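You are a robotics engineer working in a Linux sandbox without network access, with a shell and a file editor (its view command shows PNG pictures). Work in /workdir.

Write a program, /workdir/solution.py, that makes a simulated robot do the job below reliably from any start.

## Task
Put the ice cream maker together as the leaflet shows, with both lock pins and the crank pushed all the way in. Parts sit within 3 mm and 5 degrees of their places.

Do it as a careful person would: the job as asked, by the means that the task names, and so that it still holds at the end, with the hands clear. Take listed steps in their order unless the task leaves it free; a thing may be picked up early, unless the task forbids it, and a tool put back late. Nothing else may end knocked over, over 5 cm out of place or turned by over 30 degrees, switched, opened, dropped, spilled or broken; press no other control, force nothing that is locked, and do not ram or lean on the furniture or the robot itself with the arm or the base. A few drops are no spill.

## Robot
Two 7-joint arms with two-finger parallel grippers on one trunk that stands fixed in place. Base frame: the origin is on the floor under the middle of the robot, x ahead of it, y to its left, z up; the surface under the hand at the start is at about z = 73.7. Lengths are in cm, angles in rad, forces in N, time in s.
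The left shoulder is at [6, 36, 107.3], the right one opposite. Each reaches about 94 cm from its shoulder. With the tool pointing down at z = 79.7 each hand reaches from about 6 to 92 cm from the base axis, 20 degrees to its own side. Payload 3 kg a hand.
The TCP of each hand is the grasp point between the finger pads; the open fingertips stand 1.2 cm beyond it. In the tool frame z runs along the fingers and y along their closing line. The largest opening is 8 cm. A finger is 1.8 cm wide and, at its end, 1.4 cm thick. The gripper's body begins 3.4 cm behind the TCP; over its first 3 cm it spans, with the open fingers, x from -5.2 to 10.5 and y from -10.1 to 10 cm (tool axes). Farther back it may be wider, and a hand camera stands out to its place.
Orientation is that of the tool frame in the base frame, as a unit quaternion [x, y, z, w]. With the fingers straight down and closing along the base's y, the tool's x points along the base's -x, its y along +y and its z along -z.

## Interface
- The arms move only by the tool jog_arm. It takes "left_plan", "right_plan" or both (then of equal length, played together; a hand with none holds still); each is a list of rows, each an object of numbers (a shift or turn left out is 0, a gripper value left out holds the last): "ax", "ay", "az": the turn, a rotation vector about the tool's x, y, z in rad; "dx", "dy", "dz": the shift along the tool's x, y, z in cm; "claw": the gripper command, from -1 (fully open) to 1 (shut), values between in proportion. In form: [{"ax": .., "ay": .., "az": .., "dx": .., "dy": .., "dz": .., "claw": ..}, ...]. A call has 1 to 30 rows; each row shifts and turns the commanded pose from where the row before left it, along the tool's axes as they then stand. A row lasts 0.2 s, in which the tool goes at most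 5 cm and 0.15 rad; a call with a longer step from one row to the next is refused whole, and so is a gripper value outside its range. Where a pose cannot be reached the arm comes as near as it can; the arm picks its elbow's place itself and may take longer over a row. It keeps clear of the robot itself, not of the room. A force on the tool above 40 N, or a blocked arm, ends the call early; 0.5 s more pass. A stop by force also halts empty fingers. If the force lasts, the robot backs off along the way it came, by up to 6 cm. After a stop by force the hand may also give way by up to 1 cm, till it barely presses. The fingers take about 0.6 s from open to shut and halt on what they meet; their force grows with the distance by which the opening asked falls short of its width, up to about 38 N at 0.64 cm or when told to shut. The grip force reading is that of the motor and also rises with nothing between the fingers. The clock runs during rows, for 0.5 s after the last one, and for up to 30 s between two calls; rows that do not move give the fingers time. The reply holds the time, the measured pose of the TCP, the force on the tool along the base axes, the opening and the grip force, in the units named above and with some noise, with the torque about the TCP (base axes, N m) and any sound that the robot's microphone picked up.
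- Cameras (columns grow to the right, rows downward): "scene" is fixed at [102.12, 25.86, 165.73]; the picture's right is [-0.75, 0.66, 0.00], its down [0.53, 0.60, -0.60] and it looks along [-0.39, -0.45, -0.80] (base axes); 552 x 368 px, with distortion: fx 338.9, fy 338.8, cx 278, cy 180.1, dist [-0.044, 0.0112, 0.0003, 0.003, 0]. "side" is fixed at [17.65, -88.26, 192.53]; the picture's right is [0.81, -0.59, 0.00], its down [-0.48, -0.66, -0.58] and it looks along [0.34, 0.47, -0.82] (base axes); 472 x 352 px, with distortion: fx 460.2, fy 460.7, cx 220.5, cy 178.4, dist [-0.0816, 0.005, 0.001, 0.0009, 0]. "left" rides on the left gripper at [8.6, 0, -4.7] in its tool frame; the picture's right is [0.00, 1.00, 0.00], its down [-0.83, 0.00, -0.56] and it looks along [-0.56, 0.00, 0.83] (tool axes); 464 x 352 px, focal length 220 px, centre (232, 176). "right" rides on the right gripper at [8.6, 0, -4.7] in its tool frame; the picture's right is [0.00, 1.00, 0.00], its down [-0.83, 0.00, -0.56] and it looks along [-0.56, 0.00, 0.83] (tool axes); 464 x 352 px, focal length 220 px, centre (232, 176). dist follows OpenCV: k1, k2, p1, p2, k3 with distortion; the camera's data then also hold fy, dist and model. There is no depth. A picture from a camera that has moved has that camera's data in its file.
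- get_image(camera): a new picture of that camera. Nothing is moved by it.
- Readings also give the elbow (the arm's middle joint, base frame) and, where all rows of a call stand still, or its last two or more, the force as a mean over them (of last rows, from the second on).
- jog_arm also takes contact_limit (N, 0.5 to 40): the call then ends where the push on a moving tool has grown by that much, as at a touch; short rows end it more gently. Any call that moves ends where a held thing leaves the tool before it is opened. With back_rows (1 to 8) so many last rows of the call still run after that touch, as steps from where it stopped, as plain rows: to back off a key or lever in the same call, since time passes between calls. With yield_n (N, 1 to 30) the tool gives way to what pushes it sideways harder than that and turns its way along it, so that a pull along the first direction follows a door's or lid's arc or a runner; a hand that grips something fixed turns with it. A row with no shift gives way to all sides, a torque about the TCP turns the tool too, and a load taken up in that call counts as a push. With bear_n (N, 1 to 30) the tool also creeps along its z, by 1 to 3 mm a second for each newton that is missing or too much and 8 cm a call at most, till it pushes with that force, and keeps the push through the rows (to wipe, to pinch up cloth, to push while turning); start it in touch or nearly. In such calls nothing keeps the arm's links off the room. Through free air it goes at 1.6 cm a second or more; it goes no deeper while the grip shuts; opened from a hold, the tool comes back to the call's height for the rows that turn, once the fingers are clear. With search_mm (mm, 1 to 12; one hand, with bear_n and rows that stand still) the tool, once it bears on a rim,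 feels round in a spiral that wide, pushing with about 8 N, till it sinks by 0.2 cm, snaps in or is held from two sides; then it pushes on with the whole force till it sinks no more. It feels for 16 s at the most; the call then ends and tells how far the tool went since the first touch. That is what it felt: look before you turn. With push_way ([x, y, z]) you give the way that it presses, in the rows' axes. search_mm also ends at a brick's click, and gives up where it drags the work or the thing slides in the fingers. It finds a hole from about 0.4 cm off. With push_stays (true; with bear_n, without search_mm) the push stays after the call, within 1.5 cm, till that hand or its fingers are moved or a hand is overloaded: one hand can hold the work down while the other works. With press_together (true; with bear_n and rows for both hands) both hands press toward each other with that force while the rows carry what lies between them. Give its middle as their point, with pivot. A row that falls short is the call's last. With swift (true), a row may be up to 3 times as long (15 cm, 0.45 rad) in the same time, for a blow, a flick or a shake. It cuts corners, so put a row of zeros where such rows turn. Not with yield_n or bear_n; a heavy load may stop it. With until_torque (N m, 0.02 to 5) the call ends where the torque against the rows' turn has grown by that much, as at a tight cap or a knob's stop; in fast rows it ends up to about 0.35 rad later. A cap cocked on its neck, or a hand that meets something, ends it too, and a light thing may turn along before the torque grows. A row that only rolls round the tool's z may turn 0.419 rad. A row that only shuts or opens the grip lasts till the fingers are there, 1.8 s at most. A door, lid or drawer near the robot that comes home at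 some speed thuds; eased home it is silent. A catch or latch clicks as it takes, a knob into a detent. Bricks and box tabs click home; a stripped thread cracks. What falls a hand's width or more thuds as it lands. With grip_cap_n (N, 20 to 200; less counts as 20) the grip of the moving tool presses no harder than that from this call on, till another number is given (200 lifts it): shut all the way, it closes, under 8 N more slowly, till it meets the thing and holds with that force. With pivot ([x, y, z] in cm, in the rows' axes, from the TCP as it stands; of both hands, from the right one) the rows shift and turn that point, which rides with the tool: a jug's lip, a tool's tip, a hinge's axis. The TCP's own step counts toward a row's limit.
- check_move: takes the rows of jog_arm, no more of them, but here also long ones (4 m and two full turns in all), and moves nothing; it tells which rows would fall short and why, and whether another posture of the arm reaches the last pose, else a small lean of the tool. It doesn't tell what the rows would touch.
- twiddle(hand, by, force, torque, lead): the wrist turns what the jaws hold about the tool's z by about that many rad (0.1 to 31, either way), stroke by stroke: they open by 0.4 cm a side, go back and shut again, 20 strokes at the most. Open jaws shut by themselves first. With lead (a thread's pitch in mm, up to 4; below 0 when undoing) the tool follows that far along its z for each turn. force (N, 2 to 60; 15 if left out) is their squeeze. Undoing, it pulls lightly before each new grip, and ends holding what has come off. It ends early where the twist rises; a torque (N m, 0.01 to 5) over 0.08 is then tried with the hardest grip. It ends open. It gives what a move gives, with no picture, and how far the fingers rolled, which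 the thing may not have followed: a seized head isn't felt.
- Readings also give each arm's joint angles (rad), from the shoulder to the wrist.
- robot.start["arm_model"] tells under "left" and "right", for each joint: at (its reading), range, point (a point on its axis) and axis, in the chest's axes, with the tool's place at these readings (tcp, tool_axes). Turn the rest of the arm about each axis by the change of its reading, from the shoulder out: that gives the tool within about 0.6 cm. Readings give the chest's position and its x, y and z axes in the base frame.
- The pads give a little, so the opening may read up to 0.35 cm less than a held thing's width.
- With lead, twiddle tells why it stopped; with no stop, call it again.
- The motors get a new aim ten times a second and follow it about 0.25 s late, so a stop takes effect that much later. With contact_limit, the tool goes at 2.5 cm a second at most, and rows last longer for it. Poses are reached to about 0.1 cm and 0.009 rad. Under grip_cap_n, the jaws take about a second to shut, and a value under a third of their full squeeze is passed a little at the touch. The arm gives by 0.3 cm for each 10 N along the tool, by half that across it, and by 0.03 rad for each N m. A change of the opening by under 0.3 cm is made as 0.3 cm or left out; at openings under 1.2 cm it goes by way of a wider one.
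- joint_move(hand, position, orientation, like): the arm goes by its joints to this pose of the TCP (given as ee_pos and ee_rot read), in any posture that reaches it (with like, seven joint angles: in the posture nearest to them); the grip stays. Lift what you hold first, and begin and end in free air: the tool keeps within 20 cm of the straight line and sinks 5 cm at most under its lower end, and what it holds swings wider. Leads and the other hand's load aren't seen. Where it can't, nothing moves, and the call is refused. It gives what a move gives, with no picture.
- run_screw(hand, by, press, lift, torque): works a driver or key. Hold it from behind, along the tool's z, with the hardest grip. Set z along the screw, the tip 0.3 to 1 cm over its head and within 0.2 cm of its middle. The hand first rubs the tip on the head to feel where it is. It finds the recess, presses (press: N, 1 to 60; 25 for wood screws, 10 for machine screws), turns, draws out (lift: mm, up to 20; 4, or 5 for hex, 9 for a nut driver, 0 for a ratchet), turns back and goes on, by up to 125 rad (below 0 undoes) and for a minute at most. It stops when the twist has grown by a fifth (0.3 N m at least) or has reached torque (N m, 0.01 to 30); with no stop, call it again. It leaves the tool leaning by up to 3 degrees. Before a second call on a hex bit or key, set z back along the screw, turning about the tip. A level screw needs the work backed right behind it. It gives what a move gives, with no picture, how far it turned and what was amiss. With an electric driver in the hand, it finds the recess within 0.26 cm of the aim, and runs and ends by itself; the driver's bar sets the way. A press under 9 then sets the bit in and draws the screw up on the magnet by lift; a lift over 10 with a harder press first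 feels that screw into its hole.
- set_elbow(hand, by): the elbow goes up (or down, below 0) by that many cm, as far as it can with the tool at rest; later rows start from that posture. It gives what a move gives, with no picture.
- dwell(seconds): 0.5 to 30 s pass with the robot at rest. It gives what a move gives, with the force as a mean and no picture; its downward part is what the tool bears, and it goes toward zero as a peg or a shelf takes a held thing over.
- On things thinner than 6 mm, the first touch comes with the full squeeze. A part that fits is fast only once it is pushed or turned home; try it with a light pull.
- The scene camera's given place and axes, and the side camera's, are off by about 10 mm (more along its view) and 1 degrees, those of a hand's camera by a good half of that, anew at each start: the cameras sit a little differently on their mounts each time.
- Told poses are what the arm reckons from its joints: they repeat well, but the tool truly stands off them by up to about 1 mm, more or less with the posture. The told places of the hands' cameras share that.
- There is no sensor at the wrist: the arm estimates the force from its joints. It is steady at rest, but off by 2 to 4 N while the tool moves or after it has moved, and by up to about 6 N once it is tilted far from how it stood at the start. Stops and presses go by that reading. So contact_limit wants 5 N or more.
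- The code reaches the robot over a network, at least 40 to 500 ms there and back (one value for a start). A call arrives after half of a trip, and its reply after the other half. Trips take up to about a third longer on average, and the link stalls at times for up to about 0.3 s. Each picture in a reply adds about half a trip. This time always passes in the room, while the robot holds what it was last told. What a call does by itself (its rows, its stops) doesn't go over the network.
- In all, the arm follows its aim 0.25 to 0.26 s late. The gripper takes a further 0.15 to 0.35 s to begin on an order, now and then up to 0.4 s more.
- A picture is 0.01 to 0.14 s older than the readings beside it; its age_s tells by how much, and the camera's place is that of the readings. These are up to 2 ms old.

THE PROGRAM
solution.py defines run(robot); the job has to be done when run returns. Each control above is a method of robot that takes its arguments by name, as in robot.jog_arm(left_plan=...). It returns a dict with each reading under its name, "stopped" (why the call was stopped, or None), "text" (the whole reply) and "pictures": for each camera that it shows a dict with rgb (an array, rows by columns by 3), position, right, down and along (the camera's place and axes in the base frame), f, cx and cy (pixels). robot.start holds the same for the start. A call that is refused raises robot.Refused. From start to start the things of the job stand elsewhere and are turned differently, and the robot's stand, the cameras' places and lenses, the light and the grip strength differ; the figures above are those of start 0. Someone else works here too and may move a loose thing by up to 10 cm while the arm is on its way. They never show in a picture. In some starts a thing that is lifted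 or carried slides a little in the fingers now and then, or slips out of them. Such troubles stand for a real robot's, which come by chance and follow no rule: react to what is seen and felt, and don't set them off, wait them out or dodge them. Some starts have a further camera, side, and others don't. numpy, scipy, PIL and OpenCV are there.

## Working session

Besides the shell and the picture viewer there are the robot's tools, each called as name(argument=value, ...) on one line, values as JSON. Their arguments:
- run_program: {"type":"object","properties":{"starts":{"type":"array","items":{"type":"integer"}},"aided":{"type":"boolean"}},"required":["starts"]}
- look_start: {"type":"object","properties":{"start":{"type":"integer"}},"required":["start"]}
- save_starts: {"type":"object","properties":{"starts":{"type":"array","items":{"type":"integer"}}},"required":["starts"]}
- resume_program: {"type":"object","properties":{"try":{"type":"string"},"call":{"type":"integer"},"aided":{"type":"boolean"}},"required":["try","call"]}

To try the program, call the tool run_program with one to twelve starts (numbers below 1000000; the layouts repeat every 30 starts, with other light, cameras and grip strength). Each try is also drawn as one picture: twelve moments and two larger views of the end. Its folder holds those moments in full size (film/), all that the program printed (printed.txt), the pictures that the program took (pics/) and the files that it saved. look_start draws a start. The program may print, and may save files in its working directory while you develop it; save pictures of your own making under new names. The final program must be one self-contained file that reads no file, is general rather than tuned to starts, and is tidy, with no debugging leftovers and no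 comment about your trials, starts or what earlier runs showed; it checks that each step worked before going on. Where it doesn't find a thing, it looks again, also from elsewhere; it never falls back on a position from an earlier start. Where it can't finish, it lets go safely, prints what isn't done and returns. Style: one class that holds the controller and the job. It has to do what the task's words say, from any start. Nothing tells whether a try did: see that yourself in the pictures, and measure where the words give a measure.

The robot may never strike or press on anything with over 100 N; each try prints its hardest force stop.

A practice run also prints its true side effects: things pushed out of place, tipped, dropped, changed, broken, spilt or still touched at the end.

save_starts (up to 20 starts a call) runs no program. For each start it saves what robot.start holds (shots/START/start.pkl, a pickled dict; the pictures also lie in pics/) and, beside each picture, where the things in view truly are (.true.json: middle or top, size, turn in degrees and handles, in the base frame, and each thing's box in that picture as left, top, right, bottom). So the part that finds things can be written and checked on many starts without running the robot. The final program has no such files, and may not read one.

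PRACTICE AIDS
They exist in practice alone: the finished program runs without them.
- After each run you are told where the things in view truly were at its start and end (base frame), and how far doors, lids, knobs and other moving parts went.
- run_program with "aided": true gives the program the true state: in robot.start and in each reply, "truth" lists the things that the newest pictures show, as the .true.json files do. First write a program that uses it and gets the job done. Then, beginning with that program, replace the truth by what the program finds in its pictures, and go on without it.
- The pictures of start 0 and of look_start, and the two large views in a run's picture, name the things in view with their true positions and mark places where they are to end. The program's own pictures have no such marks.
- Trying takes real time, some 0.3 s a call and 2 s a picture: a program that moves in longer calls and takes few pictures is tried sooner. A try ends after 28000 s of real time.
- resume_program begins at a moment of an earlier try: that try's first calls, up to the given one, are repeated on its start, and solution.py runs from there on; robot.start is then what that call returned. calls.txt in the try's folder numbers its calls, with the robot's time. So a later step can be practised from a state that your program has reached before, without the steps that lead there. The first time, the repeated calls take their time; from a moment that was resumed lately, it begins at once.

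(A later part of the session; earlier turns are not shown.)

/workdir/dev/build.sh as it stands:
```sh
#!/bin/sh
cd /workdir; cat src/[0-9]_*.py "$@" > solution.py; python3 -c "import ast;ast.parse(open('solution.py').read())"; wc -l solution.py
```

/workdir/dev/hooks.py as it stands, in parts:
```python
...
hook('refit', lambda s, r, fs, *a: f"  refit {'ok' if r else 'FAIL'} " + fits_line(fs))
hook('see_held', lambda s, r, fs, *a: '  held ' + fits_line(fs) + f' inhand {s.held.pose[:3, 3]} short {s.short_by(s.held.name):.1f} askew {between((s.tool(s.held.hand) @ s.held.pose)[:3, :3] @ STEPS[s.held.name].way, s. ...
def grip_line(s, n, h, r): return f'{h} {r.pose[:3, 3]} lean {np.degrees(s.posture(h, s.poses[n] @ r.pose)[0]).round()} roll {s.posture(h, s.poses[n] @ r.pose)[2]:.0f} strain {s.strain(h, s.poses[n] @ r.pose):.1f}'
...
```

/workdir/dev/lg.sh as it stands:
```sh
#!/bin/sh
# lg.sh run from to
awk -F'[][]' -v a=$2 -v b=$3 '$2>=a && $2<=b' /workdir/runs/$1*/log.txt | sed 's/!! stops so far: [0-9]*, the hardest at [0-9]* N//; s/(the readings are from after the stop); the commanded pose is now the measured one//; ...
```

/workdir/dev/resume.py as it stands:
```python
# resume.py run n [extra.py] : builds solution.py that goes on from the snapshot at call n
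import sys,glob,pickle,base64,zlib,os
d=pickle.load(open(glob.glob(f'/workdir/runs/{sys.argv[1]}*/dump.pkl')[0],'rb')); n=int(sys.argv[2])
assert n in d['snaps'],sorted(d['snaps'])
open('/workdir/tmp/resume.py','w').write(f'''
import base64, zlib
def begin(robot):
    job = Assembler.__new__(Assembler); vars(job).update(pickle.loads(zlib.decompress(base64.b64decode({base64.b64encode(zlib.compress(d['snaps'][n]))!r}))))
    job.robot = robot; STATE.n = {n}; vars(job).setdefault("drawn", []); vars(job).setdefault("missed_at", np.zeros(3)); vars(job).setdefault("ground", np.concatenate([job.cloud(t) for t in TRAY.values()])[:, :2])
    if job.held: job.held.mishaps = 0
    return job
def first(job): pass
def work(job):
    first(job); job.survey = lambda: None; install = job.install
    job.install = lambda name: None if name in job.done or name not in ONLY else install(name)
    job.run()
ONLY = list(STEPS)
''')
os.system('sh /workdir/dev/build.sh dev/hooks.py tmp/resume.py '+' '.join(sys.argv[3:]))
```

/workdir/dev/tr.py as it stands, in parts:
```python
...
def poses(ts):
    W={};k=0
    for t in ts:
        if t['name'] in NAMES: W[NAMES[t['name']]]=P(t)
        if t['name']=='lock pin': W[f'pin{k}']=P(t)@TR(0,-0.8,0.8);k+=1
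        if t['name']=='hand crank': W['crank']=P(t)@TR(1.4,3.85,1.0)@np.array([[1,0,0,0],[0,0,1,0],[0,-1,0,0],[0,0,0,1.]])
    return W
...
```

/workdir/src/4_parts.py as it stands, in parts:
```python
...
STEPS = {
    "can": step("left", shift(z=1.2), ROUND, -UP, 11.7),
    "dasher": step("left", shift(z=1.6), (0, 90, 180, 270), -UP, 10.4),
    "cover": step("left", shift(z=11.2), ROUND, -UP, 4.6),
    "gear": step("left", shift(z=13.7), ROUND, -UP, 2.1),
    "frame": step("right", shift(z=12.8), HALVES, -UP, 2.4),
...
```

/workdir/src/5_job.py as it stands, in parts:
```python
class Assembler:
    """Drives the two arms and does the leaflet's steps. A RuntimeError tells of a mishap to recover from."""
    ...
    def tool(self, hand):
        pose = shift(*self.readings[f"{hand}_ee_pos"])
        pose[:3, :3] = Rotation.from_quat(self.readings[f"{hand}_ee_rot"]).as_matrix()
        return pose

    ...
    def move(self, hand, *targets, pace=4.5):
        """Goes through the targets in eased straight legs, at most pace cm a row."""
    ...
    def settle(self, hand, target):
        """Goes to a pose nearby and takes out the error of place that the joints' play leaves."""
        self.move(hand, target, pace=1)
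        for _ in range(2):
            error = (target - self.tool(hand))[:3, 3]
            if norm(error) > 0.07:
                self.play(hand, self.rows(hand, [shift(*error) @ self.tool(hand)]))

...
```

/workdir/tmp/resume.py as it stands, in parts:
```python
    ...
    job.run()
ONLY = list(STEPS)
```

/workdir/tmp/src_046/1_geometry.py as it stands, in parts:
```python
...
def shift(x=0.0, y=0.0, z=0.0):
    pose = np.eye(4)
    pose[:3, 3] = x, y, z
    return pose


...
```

```bash
cd /workdir; sh dev/lg.sh 050 353 385 230
```

```text
[353] . r push_in>aim>settle>move 1 t 639.3 [73.79 2.4 92.19] F [ 0. -0. 0.] w 0.76 35.4 j 0.4 
[354] . r push_in>start_in>settle>move 1 t 640.1 [73.8 2.35 92.16] F [ 1. -0. 1.] w 0.76 36.0 j 0.4 Fo [-0. 1. -2.] [51.42, 21.36, 89.34] 
[355] . r push_in>start_in>feel 28 t 645.9 [72.72 2.69 92.31] F [ 6. -3. -2.] w 0.77 36.1 j 0.4 {'cl': 19.2} Fo [-2. -0. -1.] [51.11, 21.63, 89.2] !! stopped in row 26 (right hand): the force on the tool changed by as much as was 
[356] held crank n=9 v=1 share 0.35 moved 0.17 err [ 0.2 0.38 -0.75] yaw -0.6 tilt 85.6/6 inhand [-1.58 0.46 1.3 ] short 5.7 askew 2
[356] refit ok framed tub n=1 v=1 share 0.43 moved 0.42 err [-0.19 0.3 -0.2 ] yaw 0.8 tilt 0.0/1
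[357] . r push_in>start_in>move 4 t 647.9 [73.6 2.61 92.2 ] F [ 2. -1. -0.] w 0.76 35.9 j 0.4 Fo [-2. -0. -2.] [51.1, 21.65, 89.21] 
[358] . l push_in>start_in>move 2 t 648.9 [51.43 21.31 89.3 ] F [-0. 1. -2.] w 0.0 27.6 j 0.2 Fo [ 2. -1. -1.] [73.61, 2.69, 92.26] 
[359] . r push_in>start_in>settle>move 2 t 649.9 [73.81 2.36 91.69] F [ 2. 0. -0.] w 0.76 35.5 j 0.4 Fo [-0. 1. -2.] [51.44, 21.31, 89.31] 
[360] . r push_in>start_in>feel 28 t 656.1 [72.11 3.33 91.79] F [14. -8. -1.] w 0.77 36.4 j 0.4 {'cl': 19.2} Fo [-8. 6. -2.] [51.22, 21.52, 89.23] 
[361] held crank n=9 v=1 share 0.39 moved 0.11 err [-0.13 -0. -0.42] yaw 0.3 tilt 90.3/5 inhand [-1.6 0.35 1.32] short 4.9 askew 1
[362] . l push_in>push_home>push_on 1 t 657.1 [51.45 21.43 89.2 ] F [-10. 8. -2.] w 0.0 28.0 j 0.2 Fo [14. -8. -2.] [72.13, 3.32, 91.65] 
[363] . r push_in>push_home>push_on>feel 11 t 659.9 [70.9 4.47 91.68] F [ 14. -10. -3.] w 0.77 35.9 j 0.4 {'cl': 15.940404544553889} Fo [-10. 7. -2.] [51.45, 21.42, 89.21] 
[364] . l push_in>push_home>push_on 1 t 660.8 [51.35 21.32 89.22] F [-10. 8. -2.] w 0.0 28.0 j 0.2 Fo [ 14. -10. -3.] [70.89, 4.49, 91.68] 
[365] . r push_in>push_home>push_on>feel 11 t 663.5 [69.58 5.4 91.68] F [14. -9. -2.] w 0.77 36.3 j 0.4 {'cl': 15.14177655982012} Fo [-9. 8. -2.] [51.38, 21.33, 89.21] 
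[366] . l push_in>push_home>push_on 1 t 664.3 [51.44 21.37 89.15] F [-11. 8. -2.] w 0.0 28.1 j 0.2 Fo [14. -8. -3.] [69.58, 5.41, 91.67] 
[367] . r push_in>push_home>push_on>feel 11 t 667.1 [68.23 6.41 91.7 ] F [14. -8. -2.] w 0.77 36.3 j 0.4 {'cl': 15.492747446314574} Fo [-11. 8. -2.] [51.44, 21.37, 89.15] 
[368] . r push_in>push_home>push_on>feel 26 t 669.8 [67.94 6.39 91.85] F [ 7. -2. -3.] w 0.77 36.5 j 0.4 {'cl': 12} Fo [-1. -1. -2.] [51.27, 21.52, 89.06] !! stopped in row 11 (right hand): the force on the tool changed by as much
[369] . r push_in>push_home>push_on>move 1 t 670.6 [68.03 6.35 91.79] F [ 4. -2. -4.] w 0.77 35.5 j 0.4 Fo [-1. -1. -2.] [51.27, 21.55, 89.08] 
[370] . l push_in>unbrace>move 4 t 672.0 [50.08 22.43 89.08] F [ 1. 0. -3.] w 0.0 28.5 j 0.2 Fo [ 5. -2. -4.] [68.04, 6.36, 91.8] 
[370] release short -0.16
[371] . r push_in>release>set_fingers 1 t 673.8 [68.06 6.38 91.74] F [ 2. 1. -1.] w 1.77 0.1 j 0.4 Fo [ 1. 0. -3.] [50.07, 22.43, 89.08] 
[372] . r push_in>release>move 5 t 675.4 [68.28 5.17 95.88] F [ 1. 1. -1.] w 1.77 0.0 j 0.4 Fo [ 1. 0. -3.] [50.07, 22.42, 89.08] 
[373] . l inspect>look_at>park>travel>move 16 t 679.1 [ 38.01 42.07 111.97] F [ 1. 0. -1.] w 0.0 27.9 j 0.1 
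[374] . r inspect>look_at>travel>move 12 t 682.1 [ 60.82 10.19 100.52] F [ 1. 0. -2.] w 1.77 0.1 j 0.3 
[376] . r inspect>look_at>travel>move 12 t 685.2 [ 62.89 7.81 100.42] F [0. 2. 0.] w 1.77 0.1 j 0.4 
[377] refit ok framed tub n=1 v=2 share 0.48 moved 0.11 err [-0.05 -0.06 -0.18] yaw -0.5 tilt 0.0/0
[377] refit ok crank n=361 v=2 share 0.63 moved 0.25 err [-0.15 -0.02 0.02] yaw 0.2 tilt 80.5/9
[377] INSPECT crank True [-0.08 0.24 0.65] [-0.08 -0.08 0.22]
[379] . r <lambda>>hang_crank>turn_crank>set_fingers 1 t 715.2 [ 62.89 7.82 100.42] F [0. 2. 0.] w 3.97 0.1 j 0.4 
[380] . r hang_crank>turn_crank>travel>move 19 t 719.8 [69.11 -1.58 94.27] F [-1. 1. -1.] w 3.97 0.0 j 0.7 
[381] . r hang_crank>turn_crank>settle>move 2 t 720.8 [68.8 -1.41 93.21] F [0. 0. 0.] w 3.97 0.0 j 0.7 
[382] . r <lambda>>hang_crank>turn_crank>settle 1 t 721.5 [69. -1.46 93.26] F [-0. 0. -1.] w 3.97 0.1 j 0.7 
[383] . r <lambda>>hang_crank>turn_crank>settle 1 t 722.3 [68.82 -1.41 93.24] F [ 0. -1. -1.] w 3.97 0.1 j 0.7 
[384] . r <lambda>>hang_crank>turn_crank>creep 15 t 725.9 [68.33 -1.12 90.31] F [ 0. 0. -0.] w 3.97 0.0 j 0.7 {'cl': 7} 
[385] . r <lambda>>hang_crank>turn_crank>set_fingers 1 t 727.1 [68.32 -1.11 90.2 ] F [-0. 0. -0.] w 1.91 36.4 j 0.7 
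```

```bash
cd /workdir; sed -i "s/ short {s.short_by(s.held.name):.1f} askew/ short {s.short_by(s.held.name):.2f} askew/; s/hook('refit', lambda s, r, fs, \*a: f\"  refit {'ok' if r else 'FAIL'} \" + fits_line(fs))/hook('refit', lambda s, r, fs, *a: f\"  refit {'ok' if r else 'FAIL'} \" + fits_line(fs) + (f' short {s.short_by(s.held.name):.2f}' if s.held else ''))/" dev/hooks.py; python3 dev/resume.py 046_start392 363; for r in 042_start310 042_start350 044_start368 045_start374 040_start275 034_start262 040_start272 042_start311; do echo $r $(grep "SEAT\|ATTEMPT" runs/$r/log.txt | sed 's/ t=.*//; s/ATTEMPT//' | sed -n '/pin 1/,$p' | tr -s ' \n' ' '); done
```

```text
1702 solution.py
042_start310 [285] pin 1 [303] SEAT [340] pin 1 [340] SEAT [375] pin 1 [375] SEAT [391] pin 1 [424] SEAT [456] pin 2 [473] SEAT [506] crank [523] SEAT
042_start350 [310] pin 1 [346] SEAT [378] pin 2 [394] SEAT [428] crank [446] SEAT [493] crank
044_start368 [226] pin 1 [243] SEAT [276] pin 2 [293] SEAT [326] crank [342] SEAT [378] crank [378] SEAT [394] crank [412] SEAT
045_start374 [220] pin 1 [236] SEAT [269] pin 2 [286] SEAT [321] crank [337] SEAT
040_start275 [269] pin 1 [305] SEAT [337] pin 2 [355] SEAT [389] crank [406] SEAT
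034_start262 [232] pin 1 [248] SEAT [282] pin 2 [299] SEAT [334] crank [352] SEAT
040_start272 [295] pin 1 [313] SEAT [346] pin 2 [370] pin 2 [390] SEAT [431] crank [448] SEAT
042_start311 [278] pin 1 [296] SEAT [328] pin 2 [344] SEAT [375] crank [391] SEAT
```

resume_program(try="046_start392", call=363, aided=true)

```text
start 392: the program ran to its end; ended at 1030 s after 68 calls; force stops 0; side effects: none; picture: runs/051_start392/film.png
truly, at the start (base frame, cm): ice cream tub middle [76.1, -14.1, 81.7], turned -180.0 degrees; cream can middle [72.7, 19.9, 80.1], turned 171.0 degrees; dasher middle [72.0, 8.3, 81.8], turned -108.0 degrees; can cover middle [89.5, 15.3, 76.0], turned -108.0 degrees; drive gear middle [85.8, 3.9, 75.3], turned -108.0 degrees; gear frame middle [73.7, -48.9, 77.6], turned 63.0 degrees; lock pin middle [57.6, -34.0, 75.5], turned -104.0 degrees; lock pin middle [56.2, -39.8, 75.5], turned -104.0 degrees; hand crank middle [59.7, -45.6, 75.7], turned -104.0 degrees; gear tray middle [64.0, -44.3, 74.9], turned -104.0 degrees
truly, at the end (base frame, cm): ice cream tub middle [63.8, -8.2, 81.7], turned -31.0 degrees; cream can middle [63.8, -8.2, 80.7], turned -161.0 degrees; can cover middle [63.8, -8.2, 86.6], turned 132.0 degrees; drive gear middle [63.8, -8.2, 88.4], turned -79.0 degrees; gear frame middle [63.8, -8.1, 89.8], turned -31.0 degrees; lock pin middle [56.5, -4.7, 88.1], turned -31.0 degrees; lock pin middle [70.3, -13.2, 88.1], turned -33.0 degrees; hand crank middle [71.9, -13.2, 87.4], turned -31.0 degrees
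END can [-0. 0. -1.] 0; cov [-0.  0.  4.9] 0; gea [-0.  0.  6.7] 0; fra [-0.1 0.1 8.1] 0; pin [-8.1 -0.8 6.4] 12; pin [8.1 -0.9 6.4] 9; cra [9.5 -0.1 5.7] 88
cpu 58 pics 9 done 8 MB 279
```

```bash
cd /workdir; sh dev/lg.sh 051 377 402 190 | grep -v "\. l\|inspect>"; python3 dev/resume.py 046_start392 441
```

```text
[377] held crank n=9 v=1 share 0.46 moved 0.09 err [-0.02 -0.04 -0.07] yaw 0.1 tilt 89.5/1 inhand [-1.66 0.27 1.09] short 7.09 askew 0
[378] . r push_in>aim>settle>move 1 t 852.2 [ 78.35 -19.14 92.02] F [-0. 1. -2.] w 0.77 27.2 j 0.8 
[379] . r push_in>aim>settle 1 t 853.3 [ 78.35 -18.9 92.08] F [-1. 1. -1.] w 0.77 27.3 j 0.8 
[380] . r push_in>aim>settle 1 t 854.5 [ 78.35 -19. 92.04] F [-0. 0. -1.] w 0.77 26.7 j 0.8 
[381] . r push_in>start_in>settle>move 1 t 855.7 [ 78.35 -19. 92.05] F [-0. 0. -1.] w 0.77 26.8 j 0.8 Fo [0. 0. 3.] [54.33, -2.47, 89.24] 
[382] . r push_in>start_in>feel 28 t 862.2 [ 76.51 -18.27 92.28] F [15. -8. -0.] w 0.77 27.1 j 0.8 {'cl': 19.2} Fo [-10. 6. 3.] [54.0, -2.37, 89.11] 
[383] held crank n=9 v=1 share 0.50 moved 0.04 err [-0.02 -0.03 -0.07] yaw 0.2 tilt 89.7/1 inhand [-1.7 0.27 1.11] short 4.90 askew 2
[385] . r push_in>push_home>push_on>feel 12 t 867.6 [ 75.25 -17.15 92.32] F [ 16. -10. -2.] w 0.77 26.8 j 0.8 {'cl': 13.784335627491444} Fo [-11. 8. 4.] [54.19, -2.42, 89.05] 
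[387] . r push_in>push_home>push_on>feel 11 t 872.0 [ 74.05 -16.5 92.25] F [ 17. -11. -1.] w 0.77 27.1 j 0.8 {'cl': 13.872839994427657} Fo [-16. 11. 3.] [54.27, -2.53, 89.07] 
[389] . r push_in>push_home>push_on>feel 13 t 876.7 [ 72.42 -15.56 92.24] F [ 17. -10. -1.] w 0.77 27.1 j 0.9 {'cl': 12.552886373978243} Fo [-16. 10. 1.] [54.29, -2.48, 89.06] 
[390] . r push_in>push_home>push_on>feel 26 t 879.6 [ 72.13 -15.66 92.36] F [ 5. -2. -2.] w 0.77 26.3 j 0.8 {'cl': 12} Fo [-1. 0. 2.] [54.06, -2.41, 88.89] !! stopped in row 10 (right hand):
[391] . r push_in>push_home>push_on>move 1 t 880.8 [ 72.22 -15.63 92.35] F [ 3. 0. -4.] w 0.77 27.5 j 0.8 Fo [-0. 1. 2.] [54.06, -2.37, 88.89] 
[392] release short -0.14
[393] . r push_in>release>set_fingers 1 t 884.1 [ 72.21 -15.5 92.44] F [0. 1. 0.] w 1.78 0.0 j 0.8 Fo [ 0. -0. 3.] [52.78, -1.57, 88.87] 
[394] . r push_in>release>move 5 t 886.1 [ 72.51 -16.64 96.37] F [ 0. 1. -1.] w 1.78 0.1 j 0.9 Fo [0. 0. 2.] [52.78, -1.57, 88.87] 
[399] refit ok framed tub n=1 v=2 share 0.36 moved 0.19 err [-0.12 0.02 -0.11] yaw 0.1 tilt 0.0/0
[399] refit ok crank n=361 v=2 share 0.59 moved 1.06 err [-0.01 -0.07 -0.29] yaw 0.6 tilt 79.3/10
[399] INSPECT crank True [0.02 0.14 1.2 ] [ 0.02 -0.1 -0.05]
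[401] . r <lambda>>hang_crank>turn_crank>set_fingers 1 t 930.5 [ 67.53 -12.16 100.99] F [-0. 0. 1.] w 3.95 0.1 j 0.8 
[402] . r hang_crank>turn_crank>travel>move 23 t 936.0 [ 74.32 -22.73 94.1 ] F [ 0. -0. 2.] w 3.95 0.1 j 1.0 
1702 solution.py
```

resume_program(try="046_start392", call=441, aided=true)

```text
start 392: the program ran to its end; ended at 1156 s after 35 calls; force stops 0; side effects: none; picture: runs/052_start392/film.png
truly, at the start (base frame, cm): ice cream tub middle [76.1, -14.1, 81.7], turned -180.0 degrees; cream can middle [72.7, 19.9, 80.1], turned 171.0 degrees; dasher middle [72.0, 8.3, 81.8], turned -108.0 degrees; can cover middle [89.5, 15.3, 76.0], turned -108.0 degrees; drive gear middle [85.8, 3.9, 75.3], turned -108.0 degrees; gear frame middle [73.7, -48.9, 77.6], turned 63.0 degrees; lock pin middle [57.6, -34.0, 75.5], turned -104.0 degrees; lock pin middle [56.2, -39.8, 75.5], turned -104.0 degrees; hand crank middle [59.7, -45.6, 75.7], turned -104.0 degrees; gear tray middle [64.0, -44.3, 74.9], turned -104.0 degrees
truly, at the end (base frame, cm): ice cream tub middle [63.5, -8.2, 81.7], turned -33.0 degrees; cream can middle [63.5, -8.3, 80.7], turned -162.0 degrees; can cover middle [63.6, -8.2, 86.6], turned 130.0 degrees; drive gear middle [63.6, -8.2, 88.4], turned -80.0 degrees; gear frame middle [63.5, -8.1, 89.8], turned -33.0 degrees; lock pin middle [56.2, -4.5, 88.1], turned -33.0 degrees; lock pin middle [69.8, -13.3, 88.1], turned -34.0 degrees; hand crank middle [71.4, -13.3, 87.4], turned -32.0 degrees
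END can [0.1 -0.1 -1. ] 0; cov [0.1 0.1 4.9] 0; gea [0.1 0.1 6.7] 0; fra [-0.1 0.1 8.1] 0; pin [-8.1 -0.9 6.4] 11; pin [8.1 -0.8 6.4] 9; cra [9.4 0. 5.7] 88
cpu 23 pics 5 done 8 MB 269
```

```bash
cd /workdir; sh dev/lg.sh 052 455 500 190 | grep -v "\. l\|inspect>\|hang_crank" | head -40
```

```text
[455] . r press_in>travel>move 20 t 1082.2 [ 79.12 -18.52 90.7 ] F [ 2. -1. 1.] w 0.0 21.4 j 0.2 
[456] . r press_in>move 15 t 1086.2 [ 77.96 -17.86 91.79] F [12. -7. -1.] w 0.0 21.3 j 0.2 
[458] . r press_in>push_home>push_on>feel 11 t 1090.6 [ 77.13 -16.91 91.93] F [ 17. -10. -2.] w 0.0 20.9 j 0.2 {'cl': 16.86416162883315} Fo [-12. 8. 2.] [54.07, -2.07, 89.18] 
[460] . r press_in>push_home>push_on>feel 11 t 1095.0 [ 75.94 -16.17 91.98] F [ 16. -10. -0.] w 0.0 21.3 j 0.2 {'cl': 13.557301529362515} Fo [-13. 10. 1.] [54.19, -2.26, 89.17] 
[462] . r press_in>push_home>push_on>feel 12 t 1099.5 [ 74.49 -15.22 91.97] F [16. -9. -1.] w 0.0 20.8 j 0.2 {'cl': 12.783311525728074} Fo [-15. 11. 2.] [54.23, -2.21, 89.1] 
[463] . r press_in>push_home>push_on>feel 26 t 1102.9 [ 74.12 -15.43 92.23] F [ 8. -4. -1.] w 0.0 21.8 j 0.2 {'cl': 12} Fo [1. 0. 3.] [53.95, -2.08, 88.97] !! stopped in row 12 (right hand):
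[464] . r press_in>push_home>push_on>move 1 t 1104.1 [ 74.27 -15.36 92.18] F [ 5. -2. -1.] w 0.0 20.8 j 0.2 Fo [1. 0. 3.] [53.92, -2.05, 88.98] 
[465] . r press_in>move 15 t 1108.1 [ 78.85 -18.19 90.64] F [-0. 1. 0.] w 0.0 21.0 j 0.2 
[471] refit ok framed tub n=1 v=2 share 0.35 moved 0.21 err [ 0.02 0.1 -0.06] yaw 0.4 tilt 0.0/0
[471] refit ok crank n=361 v=2 share 0.42 moved 0.18 err [ 0.01 0.07 -0.2 ] yaw -1.4 tilt 1.8/88
[471] INSPECT crank True [-0.02 0.17 0.94] [-0.02 0.02 -0.18]
[474] . r work>withdraw>recover>move 1 t 1151.0 [ 67.28 -12.17 100.99] F [ 0. 1. -0.] w 0.0 20.7 j 0.2 
[475] . r withdraw>recover>park>travel>move 16 t 1155.2 [ 37.99 -42.17 111.93] F [ 2. 1. -2.] w 0.0 20.6 j -0.1 
```

```bash
cd /workdir; cat > tmp/x2.py <<'EOF'
_aim = Assembler.aim
def aim(s, name, seat):
    _aim(s, name, seat); s.settle('right', shift(*s.poses['tub'][:3, :3] @ ERR) @ s.tool('right'))
Assembler.aim = aim
Assembler.hang_crank = lambda s: True
ERR = (0, 0.85, 0.1)
EOF
python3 dev/resume.py 046_start392 363 tmp/x2.py
```

```text
1708 solution.py
```

resume_program(try="046_start392", call=363, aided=true)

```text
start 392: the program ran to its end; ended at 1425 s after 241 calls; force stops 2, the hardest at 48 N; side effects: none; picture: runs/053_start392/film.png
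truly, at the start (base frame, cm): ice cream tub middle [76.1, -14.1, 81.7], turned -180.0 degrees; cream can middle [72.7, 19.9, 80.1], turned 171.0 degrees; dasher middle [72.0, 8.3, 81.8], turned -108.0 degrees; can cover middle [89.5, 15.3, 76.0], turned -108.0 degrees; drive gear middle [85.8, 3.9, 75.3], turned -108.0 degrees; gear frame middle [73.7, -48.9, 77.6], turned 63.0 degrees; lock pin middle [57.6, -34.0, 75.5], turned -104.0 degrees; lock pin middle [56.2, -39.8, 75.5], turned -104.0 degrees; hand crank middle [59.7, -45.6, 75.7], turned -104.0 degrees; gear tray middle [64.0, -44.3, 74.9], turned -104.0 degrees
truly, at the end (base frame, cm): ice cream tub middle [65.0, -9.7, 81.7], turned -39.0 degrees; cream can middle [65.1, -9.8, 80.7], turned -171.0 degrees; can cover middle [65.1, -9.7, 86.6], turned 121.0 degrees; drive gear middle [65.1, -9.7, 88.4], turned -90.0 degrees; gear frame middle [65.0, -9.9, 89.9], turned -39.0 degrees; lock pin middle [58.2, -5.4, 88.1], turned -40.0 degrees; lock pin middle [70.8, -15.6, 88.1], turned -38.0 degrees; hand crank middle [73.0, -21.5, 90.5], turned -40.0 degrees
[410] crank: the left arm was stopped: stopped in row 1 (left hand): the force on the tool passed its limit at 48 N (the readings are from after the stop); the commanded pose is now the measured one
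[415] crank: the crank slipped out of the fingers
[465] crank: the right arm did not get where it should
[490] crank: the right arm did not get where it should
[518] crank: the right arm did not get where it should
[544] crank: the right arm did not get where it should
[570] crank: the right arm did not get where it should
[597] crank: the right arm did not get where it should
[597] Stopped: the crank could not be fitted. Not done: crank
END can [0.1 -0. -1. ] 0; cov [0.1 0.1 4.9] 0; gea [0.1 0.1 6.7] 0; fra [0.1 -0.2 8.2] 4; pin [-8. -0.9 6.4] 15; pin [8.2 -0.9 6.4] 15; cra [13.6 -4.1 8.8] 7
cpu 50 pics 47 done 7 MB 330
```

```bash
cd /workdir; sh dev/lg.sh 053 377 502 190 | grep "feel\|held\|refit\|INSP\|PRINT" | head -50; cat > tmp/x3.py <<'EOF'
_si = Assembler.start_in
def si(s, name):
    STEPS[name].force = 24; r = _si(s, name); STEPS[name].force = 32; s.move('right', shift(z=-0.8) @ s.tool('right')); return shift(z=-0.8) @ r
Assembler.start_in = si
Assembler.hang_crank = lambda s: True
EOF
python3 dev/resume.py 046_start392 363 tmp/x3.py
```

```text
[382] . r push_in>start_in>feel 28 t 861.9 [ 76.6 -17.71 92.24] F [14. -7. -2.] w 0.77 27.0 j 0.8 {'cl': 19.2} Fo [-10. 5. 1.] [54.06, -2.35, 89.13] 
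[383] held crank n=9 v=1 share 0.49 moved 0.14 err [-0.07 -0.02 -0.06] yaw 0.1 tilt 87.1/3 inhand [-1.82 0.29 1.18] short 4.74 askew 2
[385] . r push_in>push_home>push_on>feel 11 t 867.0 [ 75.87 -17.32 92.43] F [ 24. -15. 1.] w 0.8 26.7 j 0.8 {'cl': 15.022644509771013} Fo [-22. 12. 2.] [53.85, -2.36, 88.96] 
[387] . r push_in>push_home>push_on>feel 14 t 870.3 [ 75.95 -17.53 92.46] F [ 5. -1. -2.] w 0.77 26.9 j 0.8 {'cl': 8.0} Fo [-1. 2. 3.] [53.96, -2.23, 88.71] !! stopped in row 6 (left hand): 
[393] . r push_in>push_home>push_on>feel 10 t 879.1 [ 75.85 -17.34 92.28] F [15. -7. 0.] w 0.77 27.0 j 0.8 {'cl': 32.0} Fo [-11. 6. 3.] [54.0, -2.36, 88.64] 
[395] . r push_in>push_home>push_on>feel 14 t 883.1 [ 75.62 -17.37 92.53] F [ 5. -1. -2.] w 0.77 27.2 j 0.8 {'cl': 13.370175602374783} Fo [-1. -0. 2.] [53.9, -2.39, 88.35] !! stopped in row 
[401] . r push_in>push_home>push_on>feel 10 t 891.9 [ 75.6 -17.17 93.01] F [12. -6. -3.] w 0.8 27.3 j 0.8 {'cl': 32.0} Fo [-11. 7. 3.] [53.92, -2.34, 88.21] 
[403] . r push_in>push_home>push_on>feel 13 t 896.6 [ 75.15 -16.99 93.29] F [ 2. 1. -4.] w 0.77 26.9 j 0.8 {'cl': 14.800087833808892} Fo [-3. 1. 2.] [53.61, -2.24, 87.83] !! stopped in row 1
[409] . r push_in>push_home>push_on>feel 12 t 906.4 [ 75.04 -17.08 91.86] F [ 26. -16. 4.] w 0.8 27.3 j 0.8 {'cl': 25.88840724195751} Fo [-24. 14. 9.] [53.63, -2.12, 87.73] 
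[410] PRINT crank: the left arm was stopped: stopped in row 1 (left hand): the force on the tool passed its limit at 48 N 
[415] . r recover>park>travel>move 17 t 922.0 [ 73.3 -22.17 97.6 ] F [0. 2. 2.] w 0.0 21.1 j 0.9 !! stopped in row 5 (right hand): the held thing left the tool; the commanded pose is now the
[415] PRINT crank: the crank slipped out of the fingers
[424] refit FAIL framed tub n=1 v=2 share 0.12 moved 0.43 err [-1.55 1.49 -0.21] yaw 3.8 tilt 0.0/0
[424] refit FAIL framed tub n=6 v=2 share 0.27 moved 0.54 err [-0.07 -0.13 -0.06] yaw -179.4 tilt 0.0/0
[442] refit ok framed tub n=6 v=10 share 0.29 moved 0.37 err [-0.04 -0.11 -0.08] yaw -179.6 tilt 0.0/0
[446] refit ok framed tub n=1 v=2 share 0.34 moved 0.04 err [-0.07 -0.11 -0.06] yaw -0.1 tilt 0.0/0
[450] refit FAIL crank n=1 v=2 share 0.01 moved 0.31 err [ -0.71 -0.71 -19.81] yaw 40.1 tilt 0.1/6
[450] refit ok crank n=372 v=2 share 0.60 moved 1.32 err [-0.01 -0.02 -0.03] yaw 0.1 tilt 85.8/6
[454] refit ok crank n=1 v=2 share 0.66 moved 0.09 err [-0.01 -0.01 -0.07] yaw -0.1 tilt 86.7/6
[460] refit ok framed tub n=1 v=1 share 0.46 moved 0.15 err [ 0.05 -0.02 -0.07] yaw 0.7 tilt 0.0/0
[465] PRINT crank: the right arm did not get where it should
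[475] refit ok framed tub n=1 v=2 share 0.38 moved 0.16 err [-0.04 -0.14 -0.05] yaw -0.1 tilt 0.0/0
[479] refit ok crank n=1 v=2 share 0.66 moved 0.07 err [-0.13 0. -0.08] yaw -0.2 tilt 86.9/6
[485] refit ok framed tub n=1 v=1 share 0.46 moved 0.16 err [ 0.06 -0.03 -0.05] yaw 0.7 tilt 0.0/0
[490] PRINT crank: the right arm did not get where it should
[500] refit ok framed tub n=1 v=2 share 0.38 moved 0.16 err [-0.04 -0.15 -0.06] yaw -0.0 tilt 0.0/0
1707 solution.py
```

resume_program(try="046_start392", call=363, aided=true)

```text
start 392: the program ran to its end; ended at 937 s after 42 calls; force stops 0; side effects: none; picture: runs/054_start392/film.png
truly, at the start (base frame, cm): ice cream tub middle [76.1, -14.1, 81.7], turned -180.0 degrees; cream can middle [72.7, 19.9, 80.1], turned 171.0 degrees; dasher middle [72.0, 8.3, 81.8], turned -108.0 degrees; can cover middle [89.5, 15.3, 76.0], turned -108.0 degrees; drive gear middle [85.8, 3.9, 75.3], turned -108.0 degrees; gear frame middle [73.7, -48.9, 77.6], turned 63.0 degrees; lock pin middle [57.6, -34.0, 75.5], turned -104.0 degrees; lock pin middle [56.2, -39.8, 75.5], turned -104.0 degrees; hand crank middle [59.7, -45.6, 75.7], turned -104.0 degrees; gear tray middle [64.0, -44.3, 74.9], turned -104.0 degrees
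truly, at the end (base frame, cm): ice cream tub middle [63.7, -8.1, 81.7], turned -32.0 degrees; cream can middle [63.7, -8.2, 80.7], turned -161.0 degrees; can cover middle [63.8, -8.2, 86.6], turned 131.0 degrees; drive gear middle [63.8, -8.2, 88.4], turned -80.0 degrees; gear frame middle [63.6, -8.2, 89.9], turned -32.0 degrees; lock pin middle [56.3, -4.6, 88.1], turned -32.0 degrees; lock pin middle [70.1, -13.2, 88.1], turned -33.0 degrees; hand crank middle [69.6, -16.5, 90.4], turned -33.0 degrees
END can [0.1 -0.1 -1. ] 0; cov [0.1 -0.  4.9] 0; gea [0.1 -0.  6.7] 0; fra [-0. -0.1 8.2] 3; pin [-8.1 -1.  6.4] 12; pin [8.1 -0.9 6.4] 10; cra [9.5 -4.  8.7] 14
cpu 27 pics 7 done 8 MB 273
```

```bash
cd /workdir; sh dev/lg.sh 054 377 502 190 | grep "feel\|held\|refit\|INSP\|PRINT\|settle" | head -50; python3 dev/resume.py 042_start310 303; sed -i 's/^ONLY = list(STEPS)/ONLY = ["pin 1"]/' solution.py
```

```text
[377] . r push_in>aim>settle>move 1 t 850.9 [ 78.32 -19.12 92.1 ] F [ 1. 2. -3.] w 0.77 26.7 j 0.8 
[378] . r push_in>si>start_in>settle>move 1 t 852.0 [ 78.31 -19.11 92.08] F [ 1. 2. -3.] w 0.77 27.0 j 0.8 Fo [0. 0. 2.] [54.38, -2.47, 89.25] 
[379] . r push_in>si>start_in>feel 25 t 857.5 [ 77. -18.65 92.19] F [ 4. -1. -2.] w 0.77 26.7 j 0.8 {'cl': 14.399999999999999} Fo [0. 0. 3.] [54.25, -2.4, 89.16] !! stopped in row 23 (right 
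[380] held crank n=9 v=1 share 0.48 moved 0.06 err [-0.01 -0.05 0.01] yaw 0.3 tilt 89.7/1 inhand [-1.68 0.26 1.1 ] short 5.54 askew 2
[380] refit ok framed tub n=1 v=1 share 0.28 moved 0.06 err [ 0. 0. -0.04] yaw -2.0 tilt 0.0/0 short 5.51
[383] . r push_in>push_home>push_on>feel 10 t 864.1 [ 76.31 -18.41 91.76] F [16. -9. 0.] w 0.84 27.0 j 0.8 {'cl': 28.575098164505658} Fo [-9. 6. 3.] [54.01, -2.39, 89.01] 
[385] . r push_in>push_home>push_on>feel 11 t 868.5 [ 75.42 -17.65 92. ] F [ 22. -15. 1.] w 0.8 26.8 j 0.8 {'cl': 13.49559085347687} Fo [-17. 10. 2.] [54.08, -2.4, 88.97] 
[387] . r push_in>push_home>push_on>feel 12 t 873.0 [ 73.88 -16.49 91.86] F [ 18. -11. 4.] w 0.77 27.5 j 0.8 {'cl': 8.121098942716984} Fo [-17. 12. 2.] [54.28, -2.43, 88.96] 
[389] . r push_in>push_home>push_on>feel 12 t 877.5 [ 72.4 -15.55 91.87] F [ 18. -11. 3.] w 0.77 27.4 j 0.8 {'cl': 10.774867870404105} Fo [-20. 13. 1.] [54.28, -2.43, 88.92] 
[390] . r push_in>push_home>push_on>feel 26 t 880.5 [ 72.09 -15.68 91.93] F [ 4. 1. -2.] w 0.77 26.8 j 0.8 {'cl': 12} Fo [0. 2. 2.] [54.18, -2.43, 88.8] !! stopped in row 10 (right hand): th
[399] refit ok framed tub n=1 v=2 share 0.36 moved 0.29 err [-0.08 -0.1 -0.1 ] yaw 0.2 tilt 0.0/0
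[399] refit ok crank n=361 v=2 share 0.56 moved 0.23 err [-0.04 -0.07 -0.25] yaw 0.9 tilt 74.6/14
[399] INSPECT crank True [-0.02 0.23 1.33] [-0.02 -0.23 0. ]
1702 solution.py
```

resume_program(try="042_start310", call=303, aided=true)

```text
start 310: the program ran to its end; ended at 857 s after 123 calls; force stops 0; side effects: none; picture: runs/055_start310/film.png
truly, at the start (base frame, cm): ice cream tub middle [79.3, 14.1, 82.2], turned 26.0 degrees; cream can middle [66.7, 47.6, 80.6], turned 8.0 degrees; dasher middle [67.7, 37.6, 82.3], turned -84.0 degrees; can cover middle [81.3, 48.9, 76.5], turned 142.0 degrees; drive gear middle [82.1, 39.2, 75.8], turned -84.0 degrees; gear frame middle [83.6, -18.9, 78.1], turned 108.0 degrees; lock pin middle [63.6, -12.9, 76.0], turned -78.0 degrees; lock pin middle [64.8, -18.8, 76.0], turned -78.0 degrees; hand crank middle [70.5, -22.5, 76.2], turned -78.0 degrees; gear tray middle [73.8, -19.5, 75.4], turned -78.0 degrees
truly, at the end (base frame, cm): ice cream tub middle [63.2, 20.9, 82.2], turned -49.0 degrees; cream can middle [63.3, 20.9, 81.2], turned 18.0 degrees; dasher middle [63.3, 20.8, 83.3], turned -140.0 degrees; can cover middle [63.3, 20.8, 87.1], turned 93.0 degrees; drive gear middle [63.3, 20.9, 88.9], turned -164.0 degrees; gear frame middle [63.2, 20.9, 90.3], turned -50.0 degrees; lock pin middle [64.0, -12.7, 76.0], turned -78.0 degrees; lock pin middle [67.7, 14.1, 88.6], turned 130.0 degrees; hand crank middle [70.9, -22.4, 76.2], turned -79.0 degrees
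[337] pin 1: the pin 1 slipped out of the fingers
END can [0.1 0.1 -1. ] 0; das [0.1 0. 1.1] 0; cov [0.1 0. 4.9] 0; gea [0.1 0.1 6.7] 0; fra [0. 0. 8.1] 0; pin [25.9 -21.4 -6.2] 11; pin [8.1 -1.1 6.4] 155; cra [37.7 -22.6 -6. ] 0
cpu 11 pics 27 done 6 MB 306
```

```bash
cd /workdir; sh dev/lg.sh 055 303 502 190 | grep "feel\|held\|refit\|INSP\|PRINT" | head -50
```

```text
[310] refit ok framed tub n=1 v=1 share 0.49 moved 0.11 err [ 0.03 0.07 -0.05] yaw -0.4 tilt 0.0/0 short 18.91
[314] held pin n=10 v=1 share 0.29 moved 0.15 err [ 0.05 -0.25 0.53] yaw -2.4 tilt 14.9/15 inhand [-1.15 -0.01 1.21] short 4.72 askew 0
[316] held pin n=10 v=1 share 0.23 moved 0.02 err [-0.02 -0.15 0.38] yaw -2.3 tilt 14.9/15 inhand [-1.14 -0.01 1.24] short 4.69 askew 1
[316] refit ok framed tub n=1 v=2 share 0.45 moved 0.05 err [ 0.03 0.03 -0.08] yaw -0.2 tilt 0.0/0 short 4.68
[318] held pin n=10 v=1 share 0.28 moved 0.13 err [ 0.02 -0.22 0.5 ] yaw -2.4 tilt 15.3/14 inhand [-1.14 -0. 1.2 ] short 4.02 askew 1
[321] . r push_in>start_in>feel 26 t 645.0 [67.56 -1.13 89.46] F [ 1. -1. -1.] w 1.46 33.7 j 0.6 {'cl': 15.6} Fo [2. 4. 1.] [72.81, 7.18, 89.48] !! stopped in row 19 (right hand): the force 
[322] held pin n=10 v=1 share 0.26 moved 0.22 err [-0.05 -0.27 0.45] yaw -2.1 tilt 15.0/13 inhand [-1.1 0.02 1.23] short 2.63 askew 1
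[322] refit ok framed tub n=1 v=1 share 0.44 moved 0.22 err [-0.05 -0.03 -0.07] yaw -1.1 tilt 0.0/0 short 3.07
[327] . r push_in>start_in>feel 26 t 653.7 [67.41 -1.42 88.93] F [ 1. -3. 0.] w 1.46 34.1 j 0.6 {'cl': 15.6} Fo [2. 5. 0.] [72.62, 6.9, 89.51] !! stopped in row 14 (right hand): the force on
[328] held pin n=10 v=1 share 0.27 moved 0.03 err [ 0.01 -0.22 0.38] yaw -2.9 tilt 14.9/13 inhand [-1.07 0.01 1.25] short 2.97 askew 2
[328] refit ok framed tub n=1 v=1 share 0.50 moved 0.27 err [-0.02 0.03 -0.09] yaw 1.0 tilt 0.0/0 short 3.33
[332] . r push_in>start_in>feel 26 t 662.2 [67.5 -1.08 90. ] F [ 0. -2. 0.] w 1.46 33.9 j 0.6 {'cl': 15.6} Fo [ 2. 4. -1.] [72.79, 7.21, 89.53] !! stopped in row 19 (right hand): the force o
[333] held pin n=10 v=1 share 0.39 moved 0.14 err [0.21 0.26 0. ] yaw -1.9 tilt 15.6/11 inhand [-1.48 0. 1.66] short 2.16 askew 4
[333] refit ok framed tub n=1 v=1 share 0.41 moved 0.43 err [-0.06 -0.07 -0.06] yaw -1.1 tilt 0.0/0 short 2.59
[335] . r push_in>push_home>push_on>feel 10 t 666.5 [68.01 -0.73 89.96] F [-10. -22. 3.] w 1.46 33.8 j 0.6 {'cl': 21.77508734215577} Fo [ 8. 15. 0.] [72.97, 7.48, 89.63] 
[337] . r push_in>push_home>push_on>feel 14 t 671.0 [68.95 1.36 90.02] F [-1. -4. 1.] w 0.0 26.4 j 0.6 {'cl': 8.0} Fo [ 1. 4. -0.] [72.44, 6.51, 89.66] !! heard: thud | stopped in row 14 (ri
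[337] PRINT pin 1: the pin 1 slipped out of the fingers
[347] refit ok framed tub n=1 v=2 share 0.51 moved 0.59 err [-0.01 0.06 -0.14] yaw 0.5 tilt 0.0/0
[353] refit ok framed tub n=1 v=1 share 0.49 moved 0.11 err [ 0.05 -0.01 -0.08] yaw 0.5 tilt 0.0/0
[355] refit ok framed tub n=1 v=1 share 0.51 moved 0.11 err [-0.02 0.07 -0.03] yaw 0.6 tilt 0.0/0
[365] refit ok framed tub n=1 v=2 share 0.46 moved 0.15 err [ 0.08 0.04 -0.14] yaw -0.1 tilt 0.0/0
[370] refit FAIL pin n=1 v=2 share 0.06 moved 0.43 err [ 1.32 9.96 -1.11] yaw 169.8 tilt 0.1/163
[370] refit ok pin n=10 v=2 share 0.49 moved 0.11 err [ 0.01 0.01 -0.3 ] yaw 177.5 tilt 0.7/163
[374] refit ok pin n=1 v=2 share 0.48 moved 0.06 err [ 0.03 0.07 -0.3 ] yaw 176.5 tilt 1.3/163
[378] refit ok pin n=1 v=1 share 0.50 moved 0.10 err [-0.02 0.16 -0.3 ] yaw 177.5 tilt 1.3/163
[380] refit ok pin n=1 v=1 share 0.50 moved 0.08 err [-0.02 0.24 -0.27] yaw 178.1 tilt 1.4/163
[386] held pin n=10 v=1 share 0.43 moved 0.15 err [ 0.02 0.08 -0.15] yaw 179.8 tilt 5.0/169 inhand [-1.32 -0. 0.8 ] short 13.42 askew 60
[393] refit ok framed tub n=1 v=1 share 0.51 moved 0.11 err [ 0.05 0.01 -0.04] yaw -0.5 tilt 0.0/0 short 18.00
[400] held pin n=10 v=1 share 0.47 moved 0.17 err [-0.03 -0.01 -0.11] yaw 179.5 tilt 15.4/155 inhand [-1.29 -0.01 0.78] short 4.85 askew 1
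[402] held pin n=10 v=1 share 0.41 moved 0.22 err [ 0.05 0.01 -0.11] yaw 179.7 tilt 14.9/156 inhand [-1.28 0.05 0.75] short 4.73 askew 0
[402] refit ok framed tub n=1 v=2 share 0.46 moved 0.04 err [ 0.04 -0.02 -0.07] yaw -0.3 tilt 0.0/0 short 4.72
[404] held pin n=10 v=1 share 0.45 moved 0.22 err [-0.03 -0.02 -0.07] yaw 179.6 tilt 14.9/156 inhand [-1.26 0. 0.78] short 4.01 askew 0
[407] . r push_in>start_in>feel 26 t 817.9 [64.86 11.83 89.16] F [-2. -6. 0.] w 1.48 33.9 j 0.4 {'cl': 15.6} Fo [3. 5. 2.] [70.78, 16.9, 89.47] 
[408] held pin n=10 v=1 share 0.47 moved 0.14 err [-0.02 -0.05 -0.03] yaw 179.6 tilt 15.2/155 inhand [-1.25 -0.01 0.73] short 1.17 askew 0
[410] . r push_in>push_home>push_on>feel 8 t 821.6 [65.76 12.47 89.17] F [-5. -5. 1.] w 1.48 34.2 j 0.4 {'cl': 20.282757857828933} Fo [3. 5. 2.] [70.78, 16.91, 89.47] 
[411] . r push_in>push_home>push_on>feel 26 t 824.1 [66.3 12.75 89.15] F [ 0. -3. 1.] w 1.48 33.9 j 0.4 {'cl': 12} Fo [3. 4. 1.] [71.02, 17.19, 89.57] !! stopped in row 9 (right hand): the f
[421] refit ok framed tub n=1 v=2 share 0.53 moved 0.22 err [ 0.03 0.04 -0.17] yaw -0.8 tilt 0.0/0
[421] refit ok pin n=7 v=2 share 0.61 moved 0.34 err [ 0.03 0.06 -0.1 ] yaw 179.8 tilt 15.2/155
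[421] INSPECT pin 1 True [-0.02 0.05 0.46] [0.01 0.02 0.05]
```

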